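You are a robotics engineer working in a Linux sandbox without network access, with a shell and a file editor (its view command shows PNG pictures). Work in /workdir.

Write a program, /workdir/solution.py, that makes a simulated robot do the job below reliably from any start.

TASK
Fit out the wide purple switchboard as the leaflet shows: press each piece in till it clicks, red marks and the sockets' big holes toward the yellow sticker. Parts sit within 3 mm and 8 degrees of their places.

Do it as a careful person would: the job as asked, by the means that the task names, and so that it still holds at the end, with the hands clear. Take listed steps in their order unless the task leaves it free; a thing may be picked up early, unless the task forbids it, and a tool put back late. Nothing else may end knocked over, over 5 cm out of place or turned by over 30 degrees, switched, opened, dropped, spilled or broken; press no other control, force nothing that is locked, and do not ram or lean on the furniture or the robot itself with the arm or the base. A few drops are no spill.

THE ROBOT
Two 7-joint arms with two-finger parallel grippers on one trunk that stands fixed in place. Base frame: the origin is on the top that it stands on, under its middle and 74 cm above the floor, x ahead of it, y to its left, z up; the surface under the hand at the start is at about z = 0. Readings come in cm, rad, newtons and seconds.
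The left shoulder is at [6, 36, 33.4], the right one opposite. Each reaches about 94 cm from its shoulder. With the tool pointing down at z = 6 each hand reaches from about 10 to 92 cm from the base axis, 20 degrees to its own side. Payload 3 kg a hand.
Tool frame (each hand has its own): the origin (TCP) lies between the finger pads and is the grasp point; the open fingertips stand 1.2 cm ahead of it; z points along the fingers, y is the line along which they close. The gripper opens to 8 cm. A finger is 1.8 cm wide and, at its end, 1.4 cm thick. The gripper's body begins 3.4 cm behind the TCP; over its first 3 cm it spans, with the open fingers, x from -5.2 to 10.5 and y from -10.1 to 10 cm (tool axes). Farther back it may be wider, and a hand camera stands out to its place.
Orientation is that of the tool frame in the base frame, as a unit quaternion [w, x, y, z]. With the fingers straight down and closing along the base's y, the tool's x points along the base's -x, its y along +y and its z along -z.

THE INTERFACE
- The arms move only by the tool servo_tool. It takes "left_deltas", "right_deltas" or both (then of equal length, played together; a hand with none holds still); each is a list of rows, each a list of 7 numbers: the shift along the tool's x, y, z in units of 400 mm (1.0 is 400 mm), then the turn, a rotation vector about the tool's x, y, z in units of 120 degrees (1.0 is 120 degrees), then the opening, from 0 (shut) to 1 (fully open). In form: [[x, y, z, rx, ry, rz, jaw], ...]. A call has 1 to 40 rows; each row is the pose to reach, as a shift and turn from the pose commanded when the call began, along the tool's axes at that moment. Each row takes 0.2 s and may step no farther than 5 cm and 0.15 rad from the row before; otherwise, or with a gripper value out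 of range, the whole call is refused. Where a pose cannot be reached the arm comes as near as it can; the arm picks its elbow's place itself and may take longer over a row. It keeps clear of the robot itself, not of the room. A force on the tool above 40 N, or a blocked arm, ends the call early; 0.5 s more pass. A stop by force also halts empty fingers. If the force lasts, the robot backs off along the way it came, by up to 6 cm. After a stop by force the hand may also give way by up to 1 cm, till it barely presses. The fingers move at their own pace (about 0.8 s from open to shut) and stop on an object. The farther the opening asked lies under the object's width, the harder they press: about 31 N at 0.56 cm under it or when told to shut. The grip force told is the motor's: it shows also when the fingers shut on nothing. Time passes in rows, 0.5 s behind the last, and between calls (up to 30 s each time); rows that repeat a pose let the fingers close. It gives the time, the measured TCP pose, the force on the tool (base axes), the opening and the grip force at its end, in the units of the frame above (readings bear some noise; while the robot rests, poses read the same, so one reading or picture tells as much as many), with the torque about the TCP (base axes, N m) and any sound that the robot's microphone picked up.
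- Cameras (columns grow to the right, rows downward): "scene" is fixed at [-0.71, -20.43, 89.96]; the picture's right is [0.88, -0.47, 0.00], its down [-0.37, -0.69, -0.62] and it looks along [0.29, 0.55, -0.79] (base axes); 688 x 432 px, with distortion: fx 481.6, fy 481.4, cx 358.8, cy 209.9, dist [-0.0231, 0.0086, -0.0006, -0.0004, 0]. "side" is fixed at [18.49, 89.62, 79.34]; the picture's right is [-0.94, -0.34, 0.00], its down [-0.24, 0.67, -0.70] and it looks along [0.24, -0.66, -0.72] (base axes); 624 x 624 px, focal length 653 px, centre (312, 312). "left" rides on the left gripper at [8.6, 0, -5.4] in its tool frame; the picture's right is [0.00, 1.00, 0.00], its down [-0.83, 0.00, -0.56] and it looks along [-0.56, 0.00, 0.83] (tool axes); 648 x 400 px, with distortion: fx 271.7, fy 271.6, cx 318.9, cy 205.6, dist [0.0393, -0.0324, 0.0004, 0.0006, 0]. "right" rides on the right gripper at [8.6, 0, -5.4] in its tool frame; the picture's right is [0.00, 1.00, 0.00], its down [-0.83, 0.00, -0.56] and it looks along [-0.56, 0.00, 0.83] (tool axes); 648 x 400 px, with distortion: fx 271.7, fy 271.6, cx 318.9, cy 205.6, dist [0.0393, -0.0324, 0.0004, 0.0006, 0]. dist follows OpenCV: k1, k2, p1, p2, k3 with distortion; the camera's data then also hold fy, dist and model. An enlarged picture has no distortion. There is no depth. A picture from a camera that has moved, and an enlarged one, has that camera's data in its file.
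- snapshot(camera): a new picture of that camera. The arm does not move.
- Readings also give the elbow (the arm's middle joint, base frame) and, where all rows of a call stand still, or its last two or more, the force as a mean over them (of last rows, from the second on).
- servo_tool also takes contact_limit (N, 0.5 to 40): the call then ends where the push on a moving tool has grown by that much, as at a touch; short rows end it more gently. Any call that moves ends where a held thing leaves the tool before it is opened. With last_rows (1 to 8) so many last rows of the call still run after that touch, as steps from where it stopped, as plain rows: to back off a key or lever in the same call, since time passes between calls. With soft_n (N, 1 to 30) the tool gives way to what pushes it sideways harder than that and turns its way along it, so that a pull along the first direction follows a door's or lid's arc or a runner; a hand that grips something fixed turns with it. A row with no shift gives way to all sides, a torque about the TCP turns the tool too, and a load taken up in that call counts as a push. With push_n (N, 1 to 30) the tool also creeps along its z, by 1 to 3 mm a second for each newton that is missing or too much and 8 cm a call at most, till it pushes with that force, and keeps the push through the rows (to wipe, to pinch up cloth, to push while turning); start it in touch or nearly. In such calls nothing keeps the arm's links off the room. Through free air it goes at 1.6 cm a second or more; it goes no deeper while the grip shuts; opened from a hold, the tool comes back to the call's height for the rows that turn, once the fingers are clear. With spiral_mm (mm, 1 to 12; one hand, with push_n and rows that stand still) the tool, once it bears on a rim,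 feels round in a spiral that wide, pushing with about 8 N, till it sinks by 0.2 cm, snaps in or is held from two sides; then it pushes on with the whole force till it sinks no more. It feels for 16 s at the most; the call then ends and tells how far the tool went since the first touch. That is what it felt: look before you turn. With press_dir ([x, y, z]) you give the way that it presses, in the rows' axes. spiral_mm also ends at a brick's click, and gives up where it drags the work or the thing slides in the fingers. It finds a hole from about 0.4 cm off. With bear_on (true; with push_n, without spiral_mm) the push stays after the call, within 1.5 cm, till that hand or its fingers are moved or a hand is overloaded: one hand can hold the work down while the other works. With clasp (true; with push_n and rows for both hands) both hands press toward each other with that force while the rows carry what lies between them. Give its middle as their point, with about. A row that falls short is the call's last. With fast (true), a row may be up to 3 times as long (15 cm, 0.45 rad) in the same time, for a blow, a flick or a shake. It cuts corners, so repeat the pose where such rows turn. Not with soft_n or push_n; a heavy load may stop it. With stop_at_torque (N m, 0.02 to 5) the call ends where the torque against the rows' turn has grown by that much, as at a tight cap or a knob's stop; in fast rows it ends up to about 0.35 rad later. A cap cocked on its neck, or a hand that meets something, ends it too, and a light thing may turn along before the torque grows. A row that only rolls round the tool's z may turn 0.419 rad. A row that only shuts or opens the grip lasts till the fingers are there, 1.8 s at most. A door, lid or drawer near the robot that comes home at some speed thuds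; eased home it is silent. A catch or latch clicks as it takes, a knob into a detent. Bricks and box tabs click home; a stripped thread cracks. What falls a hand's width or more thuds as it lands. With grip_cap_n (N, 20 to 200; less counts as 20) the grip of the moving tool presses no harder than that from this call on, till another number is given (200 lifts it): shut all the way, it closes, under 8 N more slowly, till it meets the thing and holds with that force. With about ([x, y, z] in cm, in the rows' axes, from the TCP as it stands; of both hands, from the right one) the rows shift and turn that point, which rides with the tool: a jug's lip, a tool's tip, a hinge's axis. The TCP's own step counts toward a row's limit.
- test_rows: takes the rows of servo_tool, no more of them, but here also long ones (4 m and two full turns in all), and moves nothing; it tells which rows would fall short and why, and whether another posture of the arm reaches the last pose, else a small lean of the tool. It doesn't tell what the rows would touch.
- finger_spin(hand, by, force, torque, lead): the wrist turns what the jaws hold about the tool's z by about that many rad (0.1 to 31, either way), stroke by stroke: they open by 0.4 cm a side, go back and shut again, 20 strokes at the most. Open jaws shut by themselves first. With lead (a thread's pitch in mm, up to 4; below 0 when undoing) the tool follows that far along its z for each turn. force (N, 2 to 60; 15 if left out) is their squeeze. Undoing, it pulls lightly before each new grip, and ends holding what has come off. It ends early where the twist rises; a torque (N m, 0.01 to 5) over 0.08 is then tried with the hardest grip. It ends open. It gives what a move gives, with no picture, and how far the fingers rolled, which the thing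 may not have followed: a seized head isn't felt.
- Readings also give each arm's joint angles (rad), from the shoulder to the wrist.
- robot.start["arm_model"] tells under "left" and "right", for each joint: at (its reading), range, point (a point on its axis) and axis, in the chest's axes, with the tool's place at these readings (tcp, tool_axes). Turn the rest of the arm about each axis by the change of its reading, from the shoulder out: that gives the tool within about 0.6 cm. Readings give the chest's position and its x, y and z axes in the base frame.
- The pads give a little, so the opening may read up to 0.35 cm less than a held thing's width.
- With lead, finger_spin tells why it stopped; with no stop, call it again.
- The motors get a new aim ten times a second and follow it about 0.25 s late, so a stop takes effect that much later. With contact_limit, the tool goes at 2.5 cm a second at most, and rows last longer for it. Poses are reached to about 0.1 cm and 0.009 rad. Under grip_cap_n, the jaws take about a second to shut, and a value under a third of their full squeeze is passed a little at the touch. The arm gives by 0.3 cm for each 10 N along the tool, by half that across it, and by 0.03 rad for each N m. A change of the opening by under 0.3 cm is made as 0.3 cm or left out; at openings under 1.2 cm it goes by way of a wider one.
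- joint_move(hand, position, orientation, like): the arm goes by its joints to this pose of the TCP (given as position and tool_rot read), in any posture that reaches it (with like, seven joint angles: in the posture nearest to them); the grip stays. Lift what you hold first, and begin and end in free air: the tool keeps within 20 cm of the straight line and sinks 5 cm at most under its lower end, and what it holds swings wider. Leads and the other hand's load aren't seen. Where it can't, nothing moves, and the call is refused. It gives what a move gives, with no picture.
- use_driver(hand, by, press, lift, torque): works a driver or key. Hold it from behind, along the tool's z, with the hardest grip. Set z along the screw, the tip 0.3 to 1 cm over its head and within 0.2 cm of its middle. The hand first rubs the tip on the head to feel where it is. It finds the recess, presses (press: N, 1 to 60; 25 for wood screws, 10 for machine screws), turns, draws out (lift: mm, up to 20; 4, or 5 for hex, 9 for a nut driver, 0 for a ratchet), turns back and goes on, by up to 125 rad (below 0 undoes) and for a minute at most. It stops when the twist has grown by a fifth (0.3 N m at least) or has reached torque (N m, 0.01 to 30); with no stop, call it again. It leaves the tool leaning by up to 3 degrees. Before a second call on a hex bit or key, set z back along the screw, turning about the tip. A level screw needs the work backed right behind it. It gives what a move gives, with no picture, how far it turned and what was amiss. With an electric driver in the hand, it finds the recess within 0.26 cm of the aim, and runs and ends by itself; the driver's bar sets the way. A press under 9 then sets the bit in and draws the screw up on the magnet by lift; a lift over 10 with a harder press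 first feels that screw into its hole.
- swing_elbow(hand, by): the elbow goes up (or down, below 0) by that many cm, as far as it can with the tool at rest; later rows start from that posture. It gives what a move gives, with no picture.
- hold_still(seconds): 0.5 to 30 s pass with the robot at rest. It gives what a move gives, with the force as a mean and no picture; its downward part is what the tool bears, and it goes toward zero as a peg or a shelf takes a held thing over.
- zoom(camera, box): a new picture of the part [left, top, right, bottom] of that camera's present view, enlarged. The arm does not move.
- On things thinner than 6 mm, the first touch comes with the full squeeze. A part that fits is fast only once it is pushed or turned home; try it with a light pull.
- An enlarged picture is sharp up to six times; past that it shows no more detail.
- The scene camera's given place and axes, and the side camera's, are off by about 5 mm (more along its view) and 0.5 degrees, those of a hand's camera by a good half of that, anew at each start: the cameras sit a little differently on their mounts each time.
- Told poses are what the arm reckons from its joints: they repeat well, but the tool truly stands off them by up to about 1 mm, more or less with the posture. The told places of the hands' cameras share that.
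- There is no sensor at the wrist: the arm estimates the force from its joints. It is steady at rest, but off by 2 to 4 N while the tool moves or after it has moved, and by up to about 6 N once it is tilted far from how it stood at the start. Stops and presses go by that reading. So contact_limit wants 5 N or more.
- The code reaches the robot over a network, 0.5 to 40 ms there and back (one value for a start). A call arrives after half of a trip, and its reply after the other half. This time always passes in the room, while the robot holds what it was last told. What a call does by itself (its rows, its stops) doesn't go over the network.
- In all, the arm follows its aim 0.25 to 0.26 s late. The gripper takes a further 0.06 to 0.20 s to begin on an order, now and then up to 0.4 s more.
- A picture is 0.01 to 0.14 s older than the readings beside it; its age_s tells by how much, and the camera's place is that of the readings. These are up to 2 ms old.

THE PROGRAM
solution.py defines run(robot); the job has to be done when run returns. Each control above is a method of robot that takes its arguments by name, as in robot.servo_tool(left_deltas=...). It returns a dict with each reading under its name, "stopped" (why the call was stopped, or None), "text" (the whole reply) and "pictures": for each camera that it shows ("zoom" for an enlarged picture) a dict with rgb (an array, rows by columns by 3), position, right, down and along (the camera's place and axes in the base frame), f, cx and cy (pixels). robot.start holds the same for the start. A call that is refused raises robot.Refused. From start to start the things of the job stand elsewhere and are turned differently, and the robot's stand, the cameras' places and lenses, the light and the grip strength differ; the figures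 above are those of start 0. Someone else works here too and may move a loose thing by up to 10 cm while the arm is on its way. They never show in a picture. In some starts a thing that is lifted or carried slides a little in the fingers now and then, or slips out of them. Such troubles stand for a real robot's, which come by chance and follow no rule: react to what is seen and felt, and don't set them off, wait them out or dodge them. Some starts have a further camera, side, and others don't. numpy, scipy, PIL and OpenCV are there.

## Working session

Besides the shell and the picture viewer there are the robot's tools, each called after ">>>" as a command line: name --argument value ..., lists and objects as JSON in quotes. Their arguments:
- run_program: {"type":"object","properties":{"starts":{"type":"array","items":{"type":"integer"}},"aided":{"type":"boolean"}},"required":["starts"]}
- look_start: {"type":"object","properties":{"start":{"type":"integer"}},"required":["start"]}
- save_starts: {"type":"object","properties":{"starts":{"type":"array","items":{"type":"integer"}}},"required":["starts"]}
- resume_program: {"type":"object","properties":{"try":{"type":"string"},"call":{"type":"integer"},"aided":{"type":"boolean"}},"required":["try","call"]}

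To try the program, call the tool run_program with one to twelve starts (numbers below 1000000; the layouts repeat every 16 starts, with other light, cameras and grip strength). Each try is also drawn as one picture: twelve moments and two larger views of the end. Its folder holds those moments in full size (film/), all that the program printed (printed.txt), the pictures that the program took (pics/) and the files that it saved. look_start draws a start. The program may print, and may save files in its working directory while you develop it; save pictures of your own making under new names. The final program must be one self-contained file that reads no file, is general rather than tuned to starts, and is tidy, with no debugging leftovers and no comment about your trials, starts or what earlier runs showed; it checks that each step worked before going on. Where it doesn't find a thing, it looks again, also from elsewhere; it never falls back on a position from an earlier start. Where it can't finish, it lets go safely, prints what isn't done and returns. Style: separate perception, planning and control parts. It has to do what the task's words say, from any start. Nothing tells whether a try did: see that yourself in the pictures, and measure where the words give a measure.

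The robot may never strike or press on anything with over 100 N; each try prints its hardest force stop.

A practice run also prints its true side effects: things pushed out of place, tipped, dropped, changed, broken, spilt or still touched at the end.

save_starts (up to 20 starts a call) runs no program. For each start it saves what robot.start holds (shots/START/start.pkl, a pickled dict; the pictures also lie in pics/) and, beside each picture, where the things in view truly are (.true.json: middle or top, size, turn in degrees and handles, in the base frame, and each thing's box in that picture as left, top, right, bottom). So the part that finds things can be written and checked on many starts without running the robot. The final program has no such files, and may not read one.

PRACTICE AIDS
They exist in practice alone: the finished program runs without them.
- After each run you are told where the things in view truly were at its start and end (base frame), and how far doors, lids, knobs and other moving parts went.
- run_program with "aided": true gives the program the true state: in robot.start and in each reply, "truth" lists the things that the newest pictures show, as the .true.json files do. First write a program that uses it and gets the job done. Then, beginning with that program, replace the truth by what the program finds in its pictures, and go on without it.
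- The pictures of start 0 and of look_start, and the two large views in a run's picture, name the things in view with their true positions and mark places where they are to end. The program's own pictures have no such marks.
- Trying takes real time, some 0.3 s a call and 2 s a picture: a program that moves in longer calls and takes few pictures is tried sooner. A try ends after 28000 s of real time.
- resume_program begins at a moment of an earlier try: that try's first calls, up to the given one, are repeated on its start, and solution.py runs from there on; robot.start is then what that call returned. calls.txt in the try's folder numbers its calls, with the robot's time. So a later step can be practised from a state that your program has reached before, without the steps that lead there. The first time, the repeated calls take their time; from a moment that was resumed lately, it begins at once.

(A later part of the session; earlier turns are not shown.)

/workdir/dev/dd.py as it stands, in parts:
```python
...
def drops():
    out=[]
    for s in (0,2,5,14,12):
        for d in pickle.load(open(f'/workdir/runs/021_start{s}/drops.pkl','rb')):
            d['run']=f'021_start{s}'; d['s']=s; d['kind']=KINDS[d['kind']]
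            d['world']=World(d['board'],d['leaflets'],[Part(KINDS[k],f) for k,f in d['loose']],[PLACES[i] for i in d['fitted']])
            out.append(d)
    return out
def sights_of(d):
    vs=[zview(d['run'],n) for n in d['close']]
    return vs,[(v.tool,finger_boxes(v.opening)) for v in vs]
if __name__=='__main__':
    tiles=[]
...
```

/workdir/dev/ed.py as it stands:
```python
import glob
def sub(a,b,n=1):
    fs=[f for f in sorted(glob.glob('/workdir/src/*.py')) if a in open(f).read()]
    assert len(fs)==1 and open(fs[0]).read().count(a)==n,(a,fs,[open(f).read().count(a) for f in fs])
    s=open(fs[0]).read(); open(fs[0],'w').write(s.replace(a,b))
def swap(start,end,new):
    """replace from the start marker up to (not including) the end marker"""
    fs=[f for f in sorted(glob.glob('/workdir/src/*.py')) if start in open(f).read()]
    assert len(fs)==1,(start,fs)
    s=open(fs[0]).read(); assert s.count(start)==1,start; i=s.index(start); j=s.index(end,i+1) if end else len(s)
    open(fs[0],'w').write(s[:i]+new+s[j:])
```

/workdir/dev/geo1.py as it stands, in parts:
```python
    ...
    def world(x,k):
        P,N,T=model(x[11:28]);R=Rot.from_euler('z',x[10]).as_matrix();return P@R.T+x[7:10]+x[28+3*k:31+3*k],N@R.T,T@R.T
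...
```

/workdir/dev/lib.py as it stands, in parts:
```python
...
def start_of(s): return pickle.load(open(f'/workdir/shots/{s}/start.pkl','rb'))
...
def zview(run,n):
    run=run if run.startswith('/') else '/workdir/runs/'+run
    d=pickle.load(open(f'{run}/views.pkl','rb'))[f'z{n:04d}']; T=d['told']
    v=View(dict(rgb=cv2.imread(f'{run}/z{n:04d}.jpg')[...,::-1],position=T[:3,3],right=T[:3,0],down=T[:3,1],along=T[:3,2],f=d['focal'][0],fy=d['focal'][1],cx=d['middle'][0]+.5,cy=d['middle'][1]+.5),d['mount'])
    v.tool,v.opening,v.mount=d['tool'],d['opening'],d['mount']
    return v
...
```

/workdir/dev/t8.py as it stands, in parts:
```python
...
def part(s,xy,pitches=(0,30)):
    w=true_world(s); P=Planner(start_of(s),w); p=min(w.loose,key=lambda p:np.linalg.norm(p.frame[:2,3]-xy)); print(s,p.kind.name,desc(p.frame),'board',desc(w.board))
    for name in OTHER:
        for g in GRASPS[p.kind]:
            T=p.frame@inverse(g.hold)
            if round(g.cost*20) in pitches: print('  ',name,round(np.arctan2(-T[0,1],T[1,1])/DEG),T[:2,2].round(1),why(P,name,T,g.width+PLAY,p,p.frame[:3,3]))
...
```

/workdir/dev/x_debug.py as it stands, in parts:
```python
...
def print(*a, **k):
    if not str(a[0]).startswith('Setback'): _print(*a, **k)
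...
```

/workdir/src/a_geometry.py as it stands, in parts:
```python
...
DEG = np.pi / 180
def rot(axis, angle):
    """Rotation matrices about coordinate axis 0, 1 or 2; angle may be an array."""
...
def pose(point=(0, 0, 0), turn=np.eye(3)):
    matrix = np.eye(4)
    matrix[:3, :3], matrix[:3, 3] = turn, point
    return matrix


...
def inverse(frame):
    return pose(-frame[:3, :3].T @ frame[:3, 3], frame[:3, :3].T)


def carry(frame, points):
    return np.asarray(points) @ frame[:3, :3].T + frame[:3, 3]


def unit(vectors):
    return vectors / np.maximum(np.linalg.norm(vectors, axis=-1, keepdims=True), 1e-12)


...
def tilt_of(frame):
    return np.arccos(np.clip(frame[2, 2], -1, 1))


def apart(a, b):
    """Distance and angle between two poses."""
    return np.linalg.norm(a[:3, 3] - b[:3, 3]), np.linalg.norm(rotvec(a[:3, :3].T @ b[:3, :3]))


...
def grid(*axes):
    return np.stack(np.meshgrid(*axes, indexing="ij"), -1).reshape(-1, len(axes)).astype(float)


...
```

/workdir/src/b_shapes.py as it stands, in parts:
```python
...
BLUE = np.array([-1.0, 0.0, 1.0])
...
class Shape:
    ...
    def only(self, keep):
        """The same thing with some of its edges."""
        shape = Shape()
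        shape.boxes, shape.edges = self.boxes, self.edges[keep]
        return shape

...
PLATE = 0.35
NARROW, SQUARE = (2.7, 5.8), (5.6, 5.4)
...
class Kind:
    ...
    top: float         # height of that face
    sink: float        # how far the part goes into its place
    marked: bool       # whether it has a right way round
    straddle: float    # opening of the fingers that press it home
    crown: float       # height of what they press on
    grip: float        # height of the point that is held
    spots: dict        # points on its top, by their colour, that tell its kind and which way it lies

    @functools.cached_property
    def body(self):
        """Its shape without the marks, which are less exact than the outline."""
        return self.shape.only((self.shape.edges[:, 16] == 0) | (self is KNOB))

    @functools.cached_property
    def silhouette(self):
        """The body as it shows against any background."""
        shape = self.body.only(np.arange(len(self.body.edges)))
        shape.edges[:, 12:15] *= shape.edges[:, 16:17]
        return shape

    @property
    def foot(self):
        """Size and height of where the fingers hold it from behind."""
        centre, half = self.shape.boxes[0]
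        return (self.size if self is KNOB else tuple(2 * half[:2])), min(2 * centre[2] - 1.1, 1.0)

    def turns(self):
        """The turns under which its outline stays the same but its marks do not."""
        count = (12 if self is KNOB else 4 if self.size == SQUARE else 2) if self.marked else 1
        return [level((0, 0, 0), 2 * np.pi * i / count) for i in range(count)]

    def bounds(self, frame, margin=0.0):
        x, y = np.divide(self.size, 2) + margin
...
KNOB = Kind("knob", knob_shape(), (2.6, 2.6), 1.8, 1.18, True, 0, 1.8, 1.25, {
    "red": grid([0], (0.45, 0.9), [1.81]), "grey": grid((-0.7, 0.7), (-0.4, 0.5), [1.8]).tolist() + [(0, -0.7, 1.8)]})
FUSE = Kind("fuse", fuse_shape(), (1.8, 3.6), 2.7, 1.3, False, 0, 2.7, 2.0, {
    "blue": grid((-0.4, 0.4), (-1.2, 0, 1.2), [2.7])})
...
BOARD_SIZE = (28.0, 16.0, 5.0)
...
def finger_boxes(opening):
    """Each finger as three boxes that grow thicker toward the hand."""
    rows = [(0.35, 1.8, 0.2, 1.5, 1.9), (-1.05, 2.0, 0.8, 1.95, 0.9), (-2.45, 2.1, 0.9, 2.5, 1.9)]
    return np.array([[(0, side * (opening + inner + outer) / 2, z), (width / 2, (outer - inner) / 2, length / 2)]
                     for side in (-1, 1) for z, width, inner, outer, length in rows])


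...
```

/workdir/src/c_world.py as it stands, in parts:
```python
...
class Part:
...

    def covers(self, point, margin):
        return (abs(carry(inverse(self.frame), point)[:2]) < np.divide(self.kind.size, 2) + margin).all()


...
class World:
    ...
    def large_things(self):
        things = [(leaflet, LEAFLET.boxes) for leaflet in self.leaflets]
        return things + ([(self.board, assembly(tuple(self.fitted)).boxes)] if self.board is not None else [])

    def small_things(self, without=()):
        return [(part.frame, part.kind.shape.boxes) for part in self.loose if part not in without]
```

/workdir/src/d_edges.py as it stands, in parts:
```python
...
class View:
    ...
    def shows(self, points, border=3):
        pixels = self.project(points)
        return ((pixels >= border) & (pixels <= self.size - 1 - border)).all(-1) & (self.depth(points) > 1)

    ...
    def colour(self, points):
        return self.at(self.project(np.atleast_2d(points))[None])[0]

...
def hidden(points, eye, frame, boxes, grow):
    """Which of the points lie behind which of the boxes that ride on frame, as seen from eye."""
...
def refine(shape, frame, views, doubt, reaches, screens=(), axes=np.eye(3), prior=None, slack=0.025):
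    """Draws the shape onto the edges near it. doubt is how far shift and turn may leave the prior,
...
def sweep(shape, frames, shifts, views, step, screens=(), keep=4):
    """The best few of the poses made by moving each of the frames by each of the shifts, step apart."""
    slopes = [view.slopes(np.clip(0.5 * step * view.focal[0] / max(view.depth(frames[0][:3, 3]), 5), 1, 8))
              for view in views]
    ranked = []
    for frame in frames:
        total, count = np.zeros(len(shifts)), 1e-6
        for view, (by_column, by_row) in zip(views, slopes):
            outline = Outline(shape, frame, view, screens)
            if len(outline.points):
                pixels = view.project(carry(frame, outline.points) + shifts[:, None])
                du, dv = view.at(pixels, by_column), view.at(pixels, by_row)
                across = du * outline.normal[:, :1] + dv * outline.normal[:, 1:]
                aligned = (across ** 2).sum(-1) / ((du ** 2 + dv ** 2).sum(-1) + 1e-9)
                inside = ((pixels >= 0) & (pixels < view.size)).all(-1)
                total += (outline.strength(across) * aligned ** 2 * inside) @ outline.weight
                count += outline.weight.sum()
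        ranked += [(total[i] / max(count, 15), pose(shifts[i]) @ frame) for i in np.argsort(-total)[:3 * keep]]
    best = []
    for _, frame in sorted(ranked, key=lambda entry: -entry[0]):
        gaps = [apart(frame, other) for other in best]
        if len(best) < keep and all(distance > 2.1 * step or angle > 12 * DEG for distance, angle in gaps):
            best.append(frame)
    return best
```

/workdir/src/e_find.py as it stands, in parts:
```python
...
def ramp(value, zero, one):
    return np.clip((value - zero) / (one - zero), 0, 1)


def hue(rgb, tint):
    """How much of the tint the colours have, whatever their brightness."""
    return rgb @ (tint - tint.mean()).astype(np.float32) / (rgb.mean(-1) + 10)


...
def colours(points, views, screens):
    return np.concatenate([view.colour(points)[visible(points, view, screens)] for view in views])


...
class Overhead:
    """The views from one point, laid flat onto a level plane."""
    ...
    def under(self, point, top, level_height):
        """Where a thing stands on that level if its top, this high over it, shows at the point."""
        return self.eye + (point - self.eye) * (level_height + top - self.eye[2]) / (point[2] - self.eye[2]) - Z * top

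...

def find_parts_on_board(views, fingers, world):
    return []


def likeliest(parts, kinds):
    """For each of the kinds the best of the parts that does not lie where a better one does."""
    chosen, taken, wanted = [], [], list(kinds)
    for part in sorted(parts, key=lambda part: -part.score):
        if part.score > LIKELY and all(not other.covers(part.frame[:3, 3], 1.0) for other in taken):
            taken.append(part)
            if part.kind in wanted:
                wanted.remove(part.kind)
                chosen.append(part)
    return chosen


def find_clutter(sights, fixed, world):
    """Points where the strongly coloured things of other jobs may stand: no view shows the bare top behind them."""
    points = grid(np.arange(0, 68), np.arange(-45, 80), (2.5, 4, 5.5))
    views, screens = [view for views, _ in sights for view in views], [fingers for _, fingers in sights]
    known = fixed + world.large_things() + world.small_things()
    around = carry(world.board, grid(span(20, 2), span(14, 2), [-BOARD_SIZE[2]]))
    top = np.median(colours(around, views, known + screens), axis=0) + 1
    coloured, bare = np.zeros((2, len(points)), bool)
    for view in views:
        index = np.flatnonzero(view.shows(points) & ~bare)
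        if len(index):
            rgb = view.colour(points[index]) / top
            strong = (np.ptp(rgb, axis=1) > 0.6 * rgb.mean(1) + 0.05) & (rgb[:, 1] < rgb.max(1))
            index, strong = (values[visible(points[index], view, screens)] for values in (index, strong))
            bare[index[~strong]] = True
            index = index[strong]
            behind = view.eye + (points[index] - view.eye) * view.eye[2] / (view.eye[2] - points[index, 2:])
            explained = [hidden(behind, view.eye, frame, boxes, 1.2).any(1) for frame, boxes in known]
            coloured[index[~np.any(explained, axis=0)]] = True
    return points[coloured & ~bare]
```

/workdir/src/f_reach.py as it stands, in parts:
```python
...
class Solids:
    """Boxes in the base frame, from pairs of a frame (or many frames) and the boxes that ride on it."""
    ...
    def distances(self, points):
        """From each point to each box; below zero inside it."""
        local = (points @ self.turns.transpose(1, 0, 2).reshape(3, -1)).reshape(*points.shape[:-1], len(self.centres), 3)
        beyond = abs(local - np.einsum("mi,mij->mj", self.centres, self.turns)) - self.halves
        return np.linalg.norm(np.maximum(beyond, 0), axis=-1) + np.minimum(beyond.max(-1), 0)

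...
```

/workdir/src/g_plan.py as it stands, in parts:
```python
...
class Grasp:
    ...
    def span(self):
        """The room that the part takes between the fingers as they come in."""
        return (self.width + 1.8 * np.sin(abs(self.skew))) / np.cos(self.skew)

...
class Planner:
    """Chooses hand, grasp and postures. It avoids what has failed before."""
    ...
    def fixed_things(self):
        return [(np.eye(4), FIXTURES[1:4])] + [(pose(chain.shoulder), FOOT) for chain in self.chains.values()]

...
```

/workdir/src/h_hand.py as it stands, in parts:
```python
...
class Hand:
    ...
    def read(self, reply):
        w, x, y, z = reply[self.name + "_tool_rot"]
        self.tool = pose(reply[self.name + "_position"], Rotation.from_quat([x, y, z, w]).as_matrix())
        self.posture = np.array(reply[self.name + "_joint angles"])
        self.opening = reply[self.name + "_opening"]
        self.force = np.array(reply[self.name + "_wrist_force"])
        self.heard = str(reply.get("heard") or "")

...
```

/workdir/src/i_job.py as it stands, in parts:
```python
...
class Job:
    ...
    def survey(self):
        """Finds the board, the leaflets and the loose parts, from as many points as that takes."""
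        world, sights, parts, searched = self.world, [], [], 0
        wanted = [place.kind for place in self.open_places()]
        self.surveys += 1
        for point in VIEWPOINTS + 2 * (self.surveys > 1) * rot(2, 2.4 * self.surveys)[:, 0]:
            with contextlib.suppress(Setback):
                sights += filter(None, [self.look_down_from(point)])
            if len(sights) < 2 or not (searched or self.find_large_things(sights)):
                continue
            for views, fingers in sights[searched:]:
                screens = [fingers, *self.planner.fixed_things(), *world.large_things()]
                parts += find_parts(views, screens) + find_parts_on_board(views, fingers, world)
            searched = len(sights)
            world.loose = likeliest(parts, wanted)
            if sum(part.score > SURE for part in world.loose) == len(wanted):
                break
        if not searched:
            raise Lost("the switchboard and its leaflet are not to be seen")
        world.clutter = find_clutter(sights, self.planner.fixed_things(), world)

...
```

View /tmp/m.png

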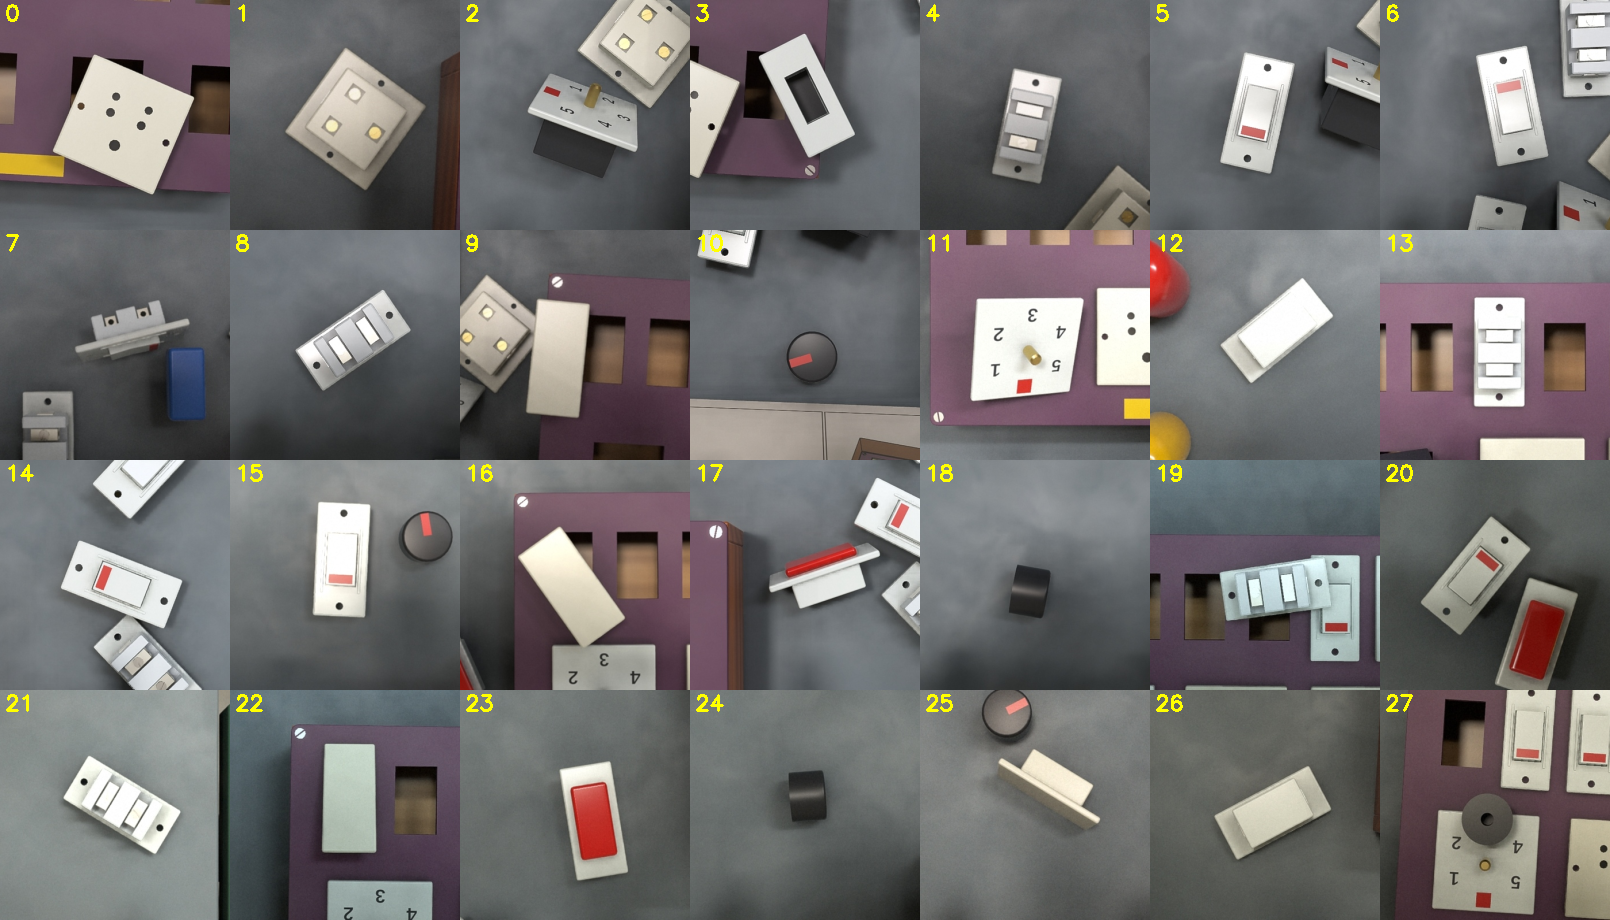

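```bash
cd /workdir/dev; python3 - <<'E'
from ed import *
sub('''        ranked += [(total[i] / max(count, 15), pose(shifts[i]) @ frame) for i in np.argsort(-total)[:3 * keep]]
    best = []
    for _, frame in sorted(ranked, key=lambda entry: -entry[0]):
        gaps = [apart(frame, other) for other in best]
        if len(best) < keep and all(distance > 2.1 * step or angle > 12 * DEG for distance, angle in gaps):
            best.append(frame)
    return best
''','''        ranked += [(total[i] / max(count, 15), shifts[i], frame) for i in np.argsort(-total)[:12]]
    best = []
    for _, shift, frame in sorted(ranked, key=lambda entry: -entry[0]):
        frame = pose(shift) @ frame
        if all(distance > 2.1 * step or angle > 12 * DEG for distance, angle in (apart(frame, other) for other in best)):
            best.append(frame)
        if len(best) == keep:
            break
    return best
''')
E
cat > st.py <<'E'
from dd import *
@functools.cache
def attitudes(kind, step=15*DEG):
    period = step if kind is KNOB else np.pi / 2 if kind.size == SQUARE else np.pi
    out=[]
    for tilt in np.linspace(0, np.pi, int(np.pi / step) + 1):
        for heading in np.linspace(0, 2*np.pi, max(int(2*np.pi*np.sin(tilt)/step),1), endpoint=False):
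            for spin in np.arange(0, period-1e-6, step):
                out.append(pose(turn=rot(2,heading)@rot(0,tilt)@rot(2,spin))@pose(-Z*kind.crown/2))
    return out
def near_screens(screens,point,reach=9):
    out=[]
    for f,b in screens:
        k=Solids([(f,b)]).distances(point[None])[0]<reach
        if k.any(): out.append((f,b[k]))
    return out
def astray(kind,point,views,screens,verbose=False):
    t0=time.time(); shape=kind.body.only(kind.body.edges[:,16]==0)
    thin=shape.only(np.arange(0,len(shape.edges),2))
    frames=[pose(point)@a for a in attitudes(kind)]
    starts=sweep(thin,frames,grid(span(2.4,.4),span(2.4,.4),[0]),views[:1],.5,keep=40); t1=time.time()
    fits=[]
    for f in starts:
        ray=f[:3,3]-views[0].eye
        f=sweep(thin,[f],span(2.4,.3)[:,None]*unit(ray),views,.4,keep=1)[0] if 0 else f
        fits.append(f)
    ray=unit(point-views[0].eye)
    starts=sweep(thin,starts,span(2.4,.3)[:,None]*ray,views,.4,screens,keep=24)
    fits=[refine(thin,f,views,(2,2,2,.3,.3,.3),(.5,.4,.25,.15,.1),screens,slack=.08) for f in starts]
    fits.sort(key=lambda f:-f.seen*f.support)
    if verbose: print('   t',round(t1-t0,1),round(time.time()-t1,1))
    return fits
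if __name__=='__main__':
  D=drops(); rng=np.random.default_rng(0)
  for i in map(int,sys.argv[1:]):
    d=D[i]; vs,fs=sights_of(d); t=d['truth']; c=np.array(t['centre']); w=d['world']; kind=d['kind']
    p=np.r_[c[:2]+rng.uniform(-1.2,1.2,2),6.2 if c[2]>4 else 1.2]
    screens=near_screens(w.large_things()+w.small_things(),p)
    t0=time.time(); fits=astray(kind,p,vs,screens)
    b=fits[0]; rank=[j for j,f in enumerate(fits) if abs(f.frame[2,2]-b.frame[2,2])>.3 or np.linalg.norm(f.frame[:3,2]-b.frame[:3,2])>.4]
    print(i,kind.name[:6],f"tilt {t.get('tilt',0)} -> {tilt_of(b.frame)/DEG:.0f} err",(carry(b.frame,Z*kind.crown/2)-c).round(2),f'sup {b.support:.2f} seen {b.seen:.0f} | n same {rank[0] if rank else 99}',
       f'next tilt {tilt_of(fits[rank[0]].frame)/DEG:.0f} sup {fits[rank[0]].support:.2f} seen {fits[rank[0]].seen:.0f}' if rank else '',f'{time.time()-t0:.0f}s',flush=True)
    pickle.dump(b.frame,open(f'/tmp/fit{i}.pkl','wb'))
E
export OMP_NUM_THREADS=1 OPENBLAS_NUM_THREADS=1; python3 st.py $(seq 0 13) > /tmp/a & python3 st.py $(seq 14 27) > /tmp/b; wait; cat /tmp/a /tmp/b
```

```text
0 socket tilt 0 -> 1 err [-0.07  0.04  0.04] sup 1.00 seen 162 | n same 99  3s
1 socket tilt 180 -> 180 err [-0.11  0.08 -0.07] sup 0.89 seen 248 | n same 1 next tilt 2 sup 0.95 seen 153 3s
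2 regula tilt 67 -> 67 err [ 0.43 -0.05 -0.25] sup 0.96 seen 247 | n same 19 next tilt 114 sup 0.47 seen 123 3s
3 fuse h tilt 0 -> 1 err [-0.06  0.08 -0.05] sup 0.95 seen 148 | n same 99  5s
4 switch tilt 180 -> 179 err [-0.13  0.05  0.1 ] sup 0.85 seen 157 | n same 1 next tilt 1 sup 0.92 seen 120 4s
5 switch tilt 0 -> 7 err [-0.1   0.15 -0.2 ] sup 0.99 seen 126 | n same 99  4s
6 switch tilt 0 -> 0 err [-0.07  0.07 -0.23] sup 0.97 seen 126 | n same 99  5s
7 switch tilt 77 -> 78 err [-0.22 -0.01 -0.11] sup 0.78 seen 110 | n same 2 next tilt 102 sup 0.56 seen 93 5s
8 switch tilt 180 -> 179 err [-0.11  0.06  0.16] sup 0.87 seen 161 | n same 2 next tilt 2 sup 0.92 seen 120 5s
9 blank tilt 0 -> 1 err [-0.1  -0.   -0.12] sup 0.98 seen 129 | n same 99  5s
10 knob tilt 0 -> 10 err [-0.19  0.11  0.02] sup 0.98 seen 135 | n same 7 next tilt 179 sup 0.89 seen 88 1s
11 regula tilt 32 -> 32 err [-0.21 -0.2  -0.46] sup 0.96 seen 220 | n same 20 next tilt 11 sup 0.43 seen 83 3s
12 fuse h tilt 180 -> 179 err [-0.01  0.05 -0.04] sup 0.91 seen 185 | n same 15 next tilt 2 sup 0.74 seen 116 6s
13 switch tilt 180 -> 180 err [0.03 0.03 0.16] sup 0.82 seen 147 | n same 1 next tilt 4 sup 0.94 seen 115 5s
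14 switch tilt 0 -> 1 err [-0.06 -0.08 -0.22] sup 0.98 seen 84 | n same 18 next tilt 28 sup 0.73 seen 63 4s
15 switch tilt 0 -> 0 err [-0.02 -0.03 -0.31] sup 0.95 seen 124 | n same 23 next tilt 149 sup 0.50 seen 90 4s
16 blank tilt 0 -> 0 err [-0.01  0.04 -0.11] sup 0.95 seen 118 | n same 99  4s
17 neon i tilt 77 -> 78 err [-0.12 -0.05 -0.03] sup 0.98 seen 205 | n same 99  5s
18 knob tilt 90 -> 91 err [-0.04 -0.03  0.06] sup 0.99 seen 124 | n same 3 next tilt 88 sup 0.86 seen 110 1s
19 switch tilt 172 -> 9 err [-0.02  0.08 -1.23] sup 0.92 seen 113 | n same 13 next tilt 136 sup 0.69 seen 90 4s
20 switch tilt 0 -> 6 err [ 0.12  0.04 -0.12] sup 0.99 seen 126 | n same 99  5s
21 switch tilt 180 -> 179 err [-0.08  0.06  0.19] sup 0.88 seen 157 | n same 3 next tilt 2 sup 0.92 seen 120 5s
22 blank tilt 17 -> 17 err [-0.09 -0.11 -0.17] sup 1.00 seen 124 | n same 23 next tilt 162 sup 0.61 seen 126 5s
23 neon i tilt 0 -> 1 err [ 0.03  0.15 -0.03] sup 0.98 seen 203 | n same 99  5s
24 knob tilt 90 -> 88 err [-0.03  0.07  0.05] sup 1.00 seen 130 | n same 7 next tilt 107 sup 0.71 seen 89 1s
25 blank tilt 77 -> 78 err [-0.12 -0.04 -0.05] sup 0.84 seen 147 | n same 18 next tilt 100 sup 0.46 seen 82 5s
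26 neon i tilt 180 -> 179 err [-0.02 -0.07 -0.16] sup 0.92 seen 187 | n same 14 next tilt 6 sup 0.64 seen 135 7s
27 knob tilt 180 -> 4 err [-0.06 -0.    0.05] sup 0.81 seen 115 | n same 6 next tilt 173 sup 0.79 seen 90 1s
```

```bash
cd /workdir/dev; python3 - <<'E'
from ed import *
sub('''def find_parts_on_board(views, fingers, world):
    return []


''','''@functools.cache
def attitudes(kind, tilts, step=15 * DEG):
    """Poses about the kind's middle with these tilts, leaving out those that have the same outline."""
    period = 1 if kind is KNOB else 6 if kind.size == SQUARE else 12
    found = []
    for tilt in np.radians(tilts):
        headings = np.linspace(0, 2 * np.pi, max(int(2 * np.pi * np.sin(tilt) / step), 1), endpoint=False)
        spins = range(0, period, 6 if len(tilts) < 5 and len(headings) > 1 else 1)
        found += [pose(turn=rot(2, heading) @ rot(0, tilt) @ rot(2, spin * step)) @ pose(-Z * kind.crown / 2)
                  for heading in headings for spin in spins]
    return found


def nearby(things, point, reach=9):
    kept = [(frame, boxes[Solids([(frame, boxes)]).distances(point[None])[0] < reach]) for frame, boxes in things]
    return [(frame, boxes) for frame, boxes in kept if len(boxes)]


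def odd_spots(views, screens, board):
    """Points on the top or the board where something shows that is not known."""
    plan = Overhead(views, 1.2, 0.4)
    smooth = np.clip(plan.rgb, 0, 255).astype(np.uint8)
    contrast = abs(np.log((smooth + 10.0) / (cv2.medianBlur(smooth, 31) + 10.0))).max(-1)
    odd = cv2.erode(((contrast > 0.15) & (smooth.max(-1) > 0)).astype(np.uint8), np.ones((2, 2)))
    points = plan.points[odd > 0]
    lifted = plan.under(points, 0, board[2, 3] + 1)
    aboard = (abs(carry(inverse(board), lifted)[:, :2]) < np.divide(BOARD_SIZE[:2], 2) + 1).all(1)
    points = np.where(aboard[:, None], lifted, points)
    for frame, boxes in screens:
        points = points[~hidden(points, plan.eye, frame, boxes, 0.4).any(1)]
    crowd = (cdist(points, points) < 2).sum(1)
    spots = np.zeros((0, 3))
    for point in points[np.argsort(-crowd)][np.sort(crowd)[::-1] >= 8]:
        if (np.linalg.norm(spots - point, axis=1) > 3.2).all():
            spots = np.vstack([spots, point])
    return spots


def glimpse(kind, point, views, screens):
    """The fit of a part of this kind that may lie near the point, upright or not, in views from afar."""
    views, screens = [view for view in views if view.shows(point[None], -20)[0]], nearby(screens, point)
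    frames = [pose(point) @ attitude for attitude in attitudes(kind, (0, 72, 180))]
    starts = sweep(kind.contour, frames, grid(span(2.1, 0.3), span(2.1, 0.3), [0]), views, 0.3, keep=3)
    fits = [refine(kind.contour, start, views, (1, 1, 0.5, 0.2, 0.2, 0.2), (0.4, 0.3, 0.2), screens, slack=0.08)
            for start in starts]
    return max(fits, key=lambda fit: fit.support * min(fit.seen, 25))


''')
sub('''    @functools.cached_property
    def silhouette(self):''','''    @functools.cached_property
    def contour(self):
        """Every other sample of its outline, for searching."""
        return self.shape.only(np.flatnonzero(self.shape.edges[:, 16] == 0)[::2])

    @functools.cached_property
    def silhouette(self):''')
sub("* (level_height + top - self.eye[2]) / (point[2] - self.eye[2]) - Z * top","* (level_height + top - self.eye[2]) / (point[..., 2:] - self.eye[2]) - Z * top")
sub(" + find_parts_on_board(views, fingers, world)","")
E
cat > sg.py <<'E'
from dd import *
D=drops()
for i in map(int,sys.argv[1:]):
    d=D[i]; vs=[zview(d['run'],n) for n in d['survey']]; t=d['truth']; c=np.array(t['centre']); w=d['world']; kind=d['kind']
    P=Planner(start_of(d['s']),w)
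    known=[(vs[0].tool,finger_boxes(vs[0].opening)),*P.fixed_things(),*w.large_things(),*w.small_things()]
    t0=time.time(); spots=odd_spots(vs,known,w.board); t1=time.time()
    spots=[p for p in spots if all(np.linalg.norm((p-s)[:2])>3.5 for s in d['strays']) or np.linalg.norm((p-c)[:2])<2.5]
    n=len(spots); spots=sorted(spots,key=lambda p:np.linalg.norm((p-d['at'])[:2]))[:60]
    res=[]
    for p in spots:
        f=glimpse(kind,p,vs,known); m=carry(f.frame,Z*kind.crown/2); res.append((f.support*min(f.seen,25)/25,np.linalg.norm((m-c)[:2]),m,f.seen))
    res.sort(key=lambda r:-r[0]); k=[j for j,r in enumerate(res) if r[1]<2]; o=[r for r in res if r[1]>3.5]
    print(i,kind.name[:6],t.get('tilt'),'spots',n,'nearest',round(min(np.linalg.norm((p-c)[:2]) for p in spots),1),'rank',k[:1],[f'{res[j][0]:.2f} err {res[j][1]:.1f} n {res[j][3]:.0f}' for j in k[:1]],'others',[f'{r[0]:.2f}{r[2].round(0)}' for r in o[:2]],f'{t1-t0:.1f} {time.time()-t1:.0f}s',flush=True)
E
export OMP_NUM_THREADS=1 OPENBLAS_NUM_THREADS=1; python3 sg.py $(seq 0 13) > /tmp/a & python3 sg.py $(seq 14 27) > /tmp/b; wait; cat /tmp/a /tmp/b
```

```text
0 socket 0 spots 107 nearest 0.3 rank [0] ['1.00 err 0.2 n 41'] others ['0.76[21. 39.  1.]', '0.73[54. 43.  1.]'] 0.3 7s
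1 socket 180 spots 150 nearest 0.3 rank [0] ['1.00 err 0.3 n 53'] others ['0.80[ 24. -31.   1.]', '0.78[-8. -6.  1.]'] 0.6 7s
2 regula 67 spots 153 nearest 0.7 rank [0] ['0.91 err 0.4 n 60'] others ['0.72[ 24. -30.   1.]', '0.72[ 24. -30.   1.]'] 0.6 8s
3 fuse h 0 spots 118 nearest 0.8 rank [0] ['1.00 err 0.3 n 44'] others ['1.00[21. 40.  1.]', '0.80[21. 16.  1.]'] 0.2 12s
4 switch 180 spots 135 nearest 0.3 rank [0] ['1.00 err 0.2 n 35'] others ['0.92[15. 25.  1.]', '0.66[32. 13.  6.]'] 0.5 9s
5 switch 0 spots 151 nearest 0.3 rank [0] ['1.00 err 0.3 n 34'] others ['0.96[21. 17.  1.]', '0.66[ 44. -35.   1.]'] 0.7 9s
6 switch 0 spots 129 nearest 0.5 rank [0] ['1.00 err 0.2 n 37'] others ['0.74[ 32. -39.   1.]', '0.72[34. 13.  6.]'] 0.5 10s
7 switch 77 spots 138 nearest 0.9 rank [14] ['0.51 err 0.3 n 23'] others ['0.88[21. 17.  1.]', '0.69[47. 15.  1.]'] 0.5 9s
8 switch 180 spots 136 nearest 0.6 rank [0] ['1.00 err 0.2 n 38'] others ['0.77[34.  8.  1.]', '0.76[21. 17.  1.]'] 0.4 9s
9 blank 0 spots 163 nearest 0.9 rank [0] ['1.00 err 0.1 n 52'] others ['0.97[53. -0.  1.]', '0.97[53. -0.  1.]'] 0.6 12s
10 knob 0 spots 162 nearest 0.4 rank [15] ['0.88 err 0.2 n 28'] others ['1.00[33. 29.  6.]', '0.99[53. -8.  1.]'] 1.2 5s
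11 regula 32 spots 107 nearest 1.4 rank [9] ['0.58 err 1.4 n 28'] others ['0.89[39. 40.  6.]', '0.86[39. 40.  6.]'] 0.2 9s
12 fuse h 180 spots 139 nearest 0.5 rank [0] ['0.87 err 0.1 n 49'] others ['0.67[ 55. -11.   1.]', '0.62[48. 39.  1.]'] 0.7 12s
13 switch 180 spots 107 nearest 0.9 rank [3] ['0.97 err 0.4 n 39'] others ['1.00[21. 53.  1.]', '1.00[47. 51.  1.]'] 0.4 11s
14 switch 0 spots 118 nearest 1.7 rank [0] ['1.00 err 0.1 n 45'] others ['0.96[33. 44.  1.]', '0.95[39. 31.  6.]'] 0.4 10s
15 switch 0 spots 155 nearest 0.5 rank [0] ['0.91 err 0.1 n 32'] others ['0.79[40. 24.  6.]', '0.79[40. 24.  6.]'] 0.6 10s
16 blank 0 spots 147 nearest 0.8 rank [0] ['1.00 err 0.1 n 39'] others ['0.98[34. 25.  6.]', '0.82[39. 29.  6.]'] 0.7 11s
17 neon i 77 spots 112 nearest 0.2 rank [1] ['0.89 err 0.1 n 83'] others ['0.89[33. 44.  1.]', '0.80[32. 43.  1.]'] 0.4 13s
18 knob 90 spots 145 nearest 0.5 rank [1] ['1.00 err 0.2 n 41'] others ['1.00[32. 29.  6.]', '0.93[42. 20.  6.]'] 0.4 4s
19 switch 172 spots 168 nearest 0.6 rank [0] ['1.00 err 1.0 n 25'] others ['0.92[28. 16.  6.]', '0.82[35. 20.  6.]'] 0.7 12s
20 switch 0 spots 156 nearest 0.5 rank [0] ['1.00 err 0.2 n 31'] others ['0.81[48. -4.  1.]', '0.76[36. 14.  6.]'] 0.8 11s
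21 switch 180 spots 125 nearest 0.3 rank [1] ['0.93 err 0.2 n 42'] others ['0.96[35. 21.  6.]', '0.76[29. 14.  6.]'] 0.4 10s
22 blank 17 spots 151 nearest 1.1 rank [0] ['1.00 err 0.1 n 31'] others ['0.97[35. 20.  6.]', '0.93[35. 20.  6.]'] 0.8 13s
23 neon i 0 spots 146 nearest 1.3 rank [0] ['1.00 err 0.2 n 49'] others ['0.74[27. 16.  6.]', '0.73[28. 16.  6.]'] 0.9 15s
24 knob 90 spots 147 nearest 0.7 rank [0] ['1.00 err 0.3 n 32'] others ['0.88[ 22. -38.   1.]', '0.87[37. 10.  6.]'] 0.4 5s
25 blank 77 spots 140 nearest 0.5 rank [10] ['0.79 err 0.4 n 43'] others ['0.95[28.  4.  6.]', '0.92[48. -4.  1.]'] 0.7 13s
26 neon i 180 spots 149 nearest 0.9 rank [0] ['0.91 err 0.1 n 78'] others ['0.81[48. -9.  1.]', '0.80[48. -7.  1.]'] 0.7 14s
27 knob 180 spots 150 nearest 1.5 rank [0] ['0.95 err 0.2 n 59'] others ['0.91[36. 21.  6.]', '0.89[36. 21.  6.]'] 0.8 5s
```

```bash
cd /workdir/dev; python3 - <<'E'
from ed import *
swap('def glimpse(kind','def likeliest(','''def colour_of_top(views, screens, board):
    around = carry(board, grid(span(20, 2), span(14, 2), [-BOARD_SIZE[2]]))
    return np.median(colours(around, views, screens), axis=0) + 1


def tone(kind, frame, views, screens, top):
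    """0 to 1: whether what shows at the frame is pale, dark or blue as the kind is, against the top's colour."""
    x, y = np.divide(kind.size, 2) - (0.75 if kind is KNOB else 0.45)
    height = kind.top - (0.8 if kind in (KNOB, FUSE) else PLATE / 2)
    rgb = colours(carry(frame, grid((-x, 0, x), (-y, 0, y), [height])), views, screens) / top
    if not len(rgb):
        return 0.0
    light, grey = rgb.mean(1), ramp(np.ptp(rgb, axis=1) / (rgb.mean(1) + 0.1), 0.5, 0.3)
    shares = {KNOB: grey * ramp(light, 1.2, 0.85), FUSE: ramp(hue(100 * rgb, BLUE), 0.15, 0.45)}
    return float(ramp(shares.get(kind, grey * ramp(light, 1.0, 1.3)).mean(), 0.2, 0.75))


def glimpse(kind, point, views, screens, top):
    """The part of this kind that may lie near the point, upright or not, in views from afar."""
    views, screens = [view for view in views if view.shows(point[None], -20)[0]], nearby(screens, point)
    frames = [pose(point) @ attitude for attitude in attitudes(kind, (0, 72, 180))]
    parts = []
    for start in sweep(kind.contour, frames, grid(span(2.1, 0.3), span(2.1, 0.3), [0]), views, 0.3, keep=3):
        fit = refine(kind.contour, start, views, (1, 1, 0.5, 0.2, 0.2, 0.2), (0.4, 0.3, 0.2), screens, slack=0.08)
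        looks = 0.3 + 0.7 * tone(kind, fit.frame, views, screens, top)
        parts.append(Part(kind, fit.frame, fit.support * ramp(fit.seen, 10, 26) * looks))
    return max(parts, key=lambda part: part.score)


''')
sub('''    around = carry(world.board, grid(span(20, 2), span(14, 2), [-BOARD_SIZE[2]]))
    top = np.median(colours(around, views, known + screens), axis=0) + 1
''','''    top = colour_of_top(views, known + screens, world.board)
''')
sub('''    def covers(self, point, margin):''','''    @property
    def middle(self):
        return carry(self.frame, Z * self.kind.crown / 2)

    def covers(self, point, margin):''')
E
python3 - <<'E'
s=open('sg.py').read()
s=s.replace("f=glimpse(kind,p,vs,known); m=carry(f.frame,Z*kind.crown/2); res.append((f.support*min(f.seen,25)/25,np.linalg.norm((m-c)[:2]),m,f.seen))","f=glimpse(kind,p,vs,known,top); m=f.middle; res.append((f.score,np.linalg.norm((m-c)[:2]),m,tone(kind,f.frame,vs,known,top)))")
s=s.replace("    res=[]\n","    res=[]; top=colour_of_top(vs,known,w.board)\n").replace("n {res[j][3]:.0f}","tone {res[j][3]:.2f}")
open('sg.py','w').write(s)
E
export OMP_NUM_THREADS=1 OPENBLAS_NUM_THREADS=1; python3 sg.py $(seq 0 13) > /tmp/a & python3 sg.py $(seq 14 27) > /tmp/b; wait; cat /tmp/a /tmp/b | sed 's/spots.*rank//'
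```

```text
0 socket 0  [0] ['1.00 err 0.2 tone 1.00'] others ['0.66[45. -4.  1.]', '0.64[22. 40.  1.]'] 0.3 8s
1 socket 180  [0] ['0.89 err 0.3 tone 0.84'] others ['0.80[ 24. -31.   1.]', '0.28[57.  3.  1.]'] 0.7 9s
2 regula 67  [0] ['0.91 err 0.4 tone 1.00'] others ['0.72[ 24. -30.   1.]', '0.72[ 24. -30.   1.]'] 0.7 9s
3 fuse h 0  [0] ['1.00 err 0.3 tone 1.00'] others ['0.77[53. 43.  1.]', '0.57[20. 40.  1.]'] 0.2 13s
4 switch 180  [0] ['1.00 err 0.2 tone 1.00'] others ['0.92[15. 25.  1.]', '0.55[ 24. -30.   1.]'] 0.7 12s
5 switch 0  [0] ['1.00 err 0.3 tone 1.00'] others ['0.88[21. 17.  1.]', '0.63[ 25. -30.   1.]'] 0.8 11s
6 switch 0  [0] ['0.84 err 1.0 tone 1.00'] others ['0.58[22. 17.  1.]', '0.55[ 26. -30.   1.]'] 0.3 12s
7 switch 77  [4] ['0.45 err 0.3 tone 1.00'] others ['0.78[21. 17.  1.]', '0.57[30. 10.  1.]'] 0.5 9s
8 switch 180  [0] ['1.00 err 0.2 tone 1.00'] others ['0.70[21. 17.  1.]', '0.60[31.  9.  1.]'] 0.6 10s
9 blank 0  [0] ['1.00 err 0.1 tone 1.00'] others ['0.70[ 48. -13.   1.]', '0.63[48. 20.  6.]'] 1.0 11s
10 knob 0  [12] ['0.84 err 0.2 tone 1.00'] others ['0.99[53. -8.  1.]', '0.94[33. 29.  6.]'] 0.9 4s
11 regula 32  [7] ['0.58 err 1.4 tone 1.00'] others ['0.89[39. 40.  6.]', '0.86[39. 40.  6.]'] 0.4 10s
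12 fuse h 180  [0] ['0.87 err 0.1 tone 1.00'] others ['0.61[ 55. -11.   1.]', '0.60[ 24. -20.   1.]'] 1.0 18s
13 switch 180  [2] ['0.97 err 0.4 tone 1.00'] others ['0.99[47. 51.  1.]', '0.99[47. 51.  1.]'] 0.6 14s
14 switch 0  [0] ['1.00 err 0.1 tone 1.00'] others ['0.96[33. 44.  1.]', '0.95[39. 31.  6.]'] 0.3 12s
15 switch 0  [0] ['0.91 err 0.1 tone 1.00'] others ['0.74[40. 24.  6.]', '0.74[40. 24.  6.]'] 0.7 11s
16 blank 0  [0] ['1.00 err 0.1 tone 1.00'] others ['0.98[34. 25.  6.]', '0.82[39. 29.  6.]'] 0.7 11s
17 neon i 77  [1] ['0.89 err 0.1 tone 1.00'] others ['0.89[33. 44.  1.]', '0.80[33. 44.  1.]'] 0.4 18s
18 knob 90  [0] ['1.00 err 0.2 tone 1.00'] others ['0.89[39. 29.  6.]', '0.89[39. 29.  6.]'] 0.7 7s
19 switch 172  [7] ['0.72 err 1.0 tone 0.60'] others ['0.92[28. 16.  6.]', '0.82[35. 20.  6.]'] 1.2 13s
20 switch 0  [0] ['1.00 err 0.2 tone 1.00'] others ['0.81[48. -4.  1.]', '0.70[36. 14.  6.]'] 0.8 11s
21 switch 180  [1] ['0.93 err 0.2 tone 1.00'] others ['0.96[35. 21.  6.]', '0.73[28. 14.  6.]'] 0.2 10s
22 blank 17  [0] ['1.00 err 0.1 tone 1.00'] others ['0.97[35. 20.  6.]', '0.93[35. 20.  6.]'] 0.3 12s
23 neon i 0  [0] ['0.94 err 0.2 tone 0.92'] others ['0.73[28. 16.  6.]', '0.71[27. 11.  6.]'] 0.4 15s
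24 knob 90  [0] ['1.00 err 0.3 tone 1.00'] others ['0.88[ 22. -38.   1.]', '0.85[ 30. -38.   1.]'] 0.7 5s
25 blank 77  [10] ['0.79 err 0.4 tone 1.00'] others ['0.95[28.  4.  6.]', '0.92[48. -4.  1.]'] 0.8 17s
26 neon i 180  [0] ['0.91 err 0.1 tone 1.00'] others ['0.81[48. -9.  1.]', '0.80[48. -7.  1.]'] 0.9 14s
27 knob 180  [0] ['0.95 err 0.2 tone 1.00'] others ['0.91[36. 21.  6.]', '0.89[36. 21.  6.]'] 0.6 4s
```

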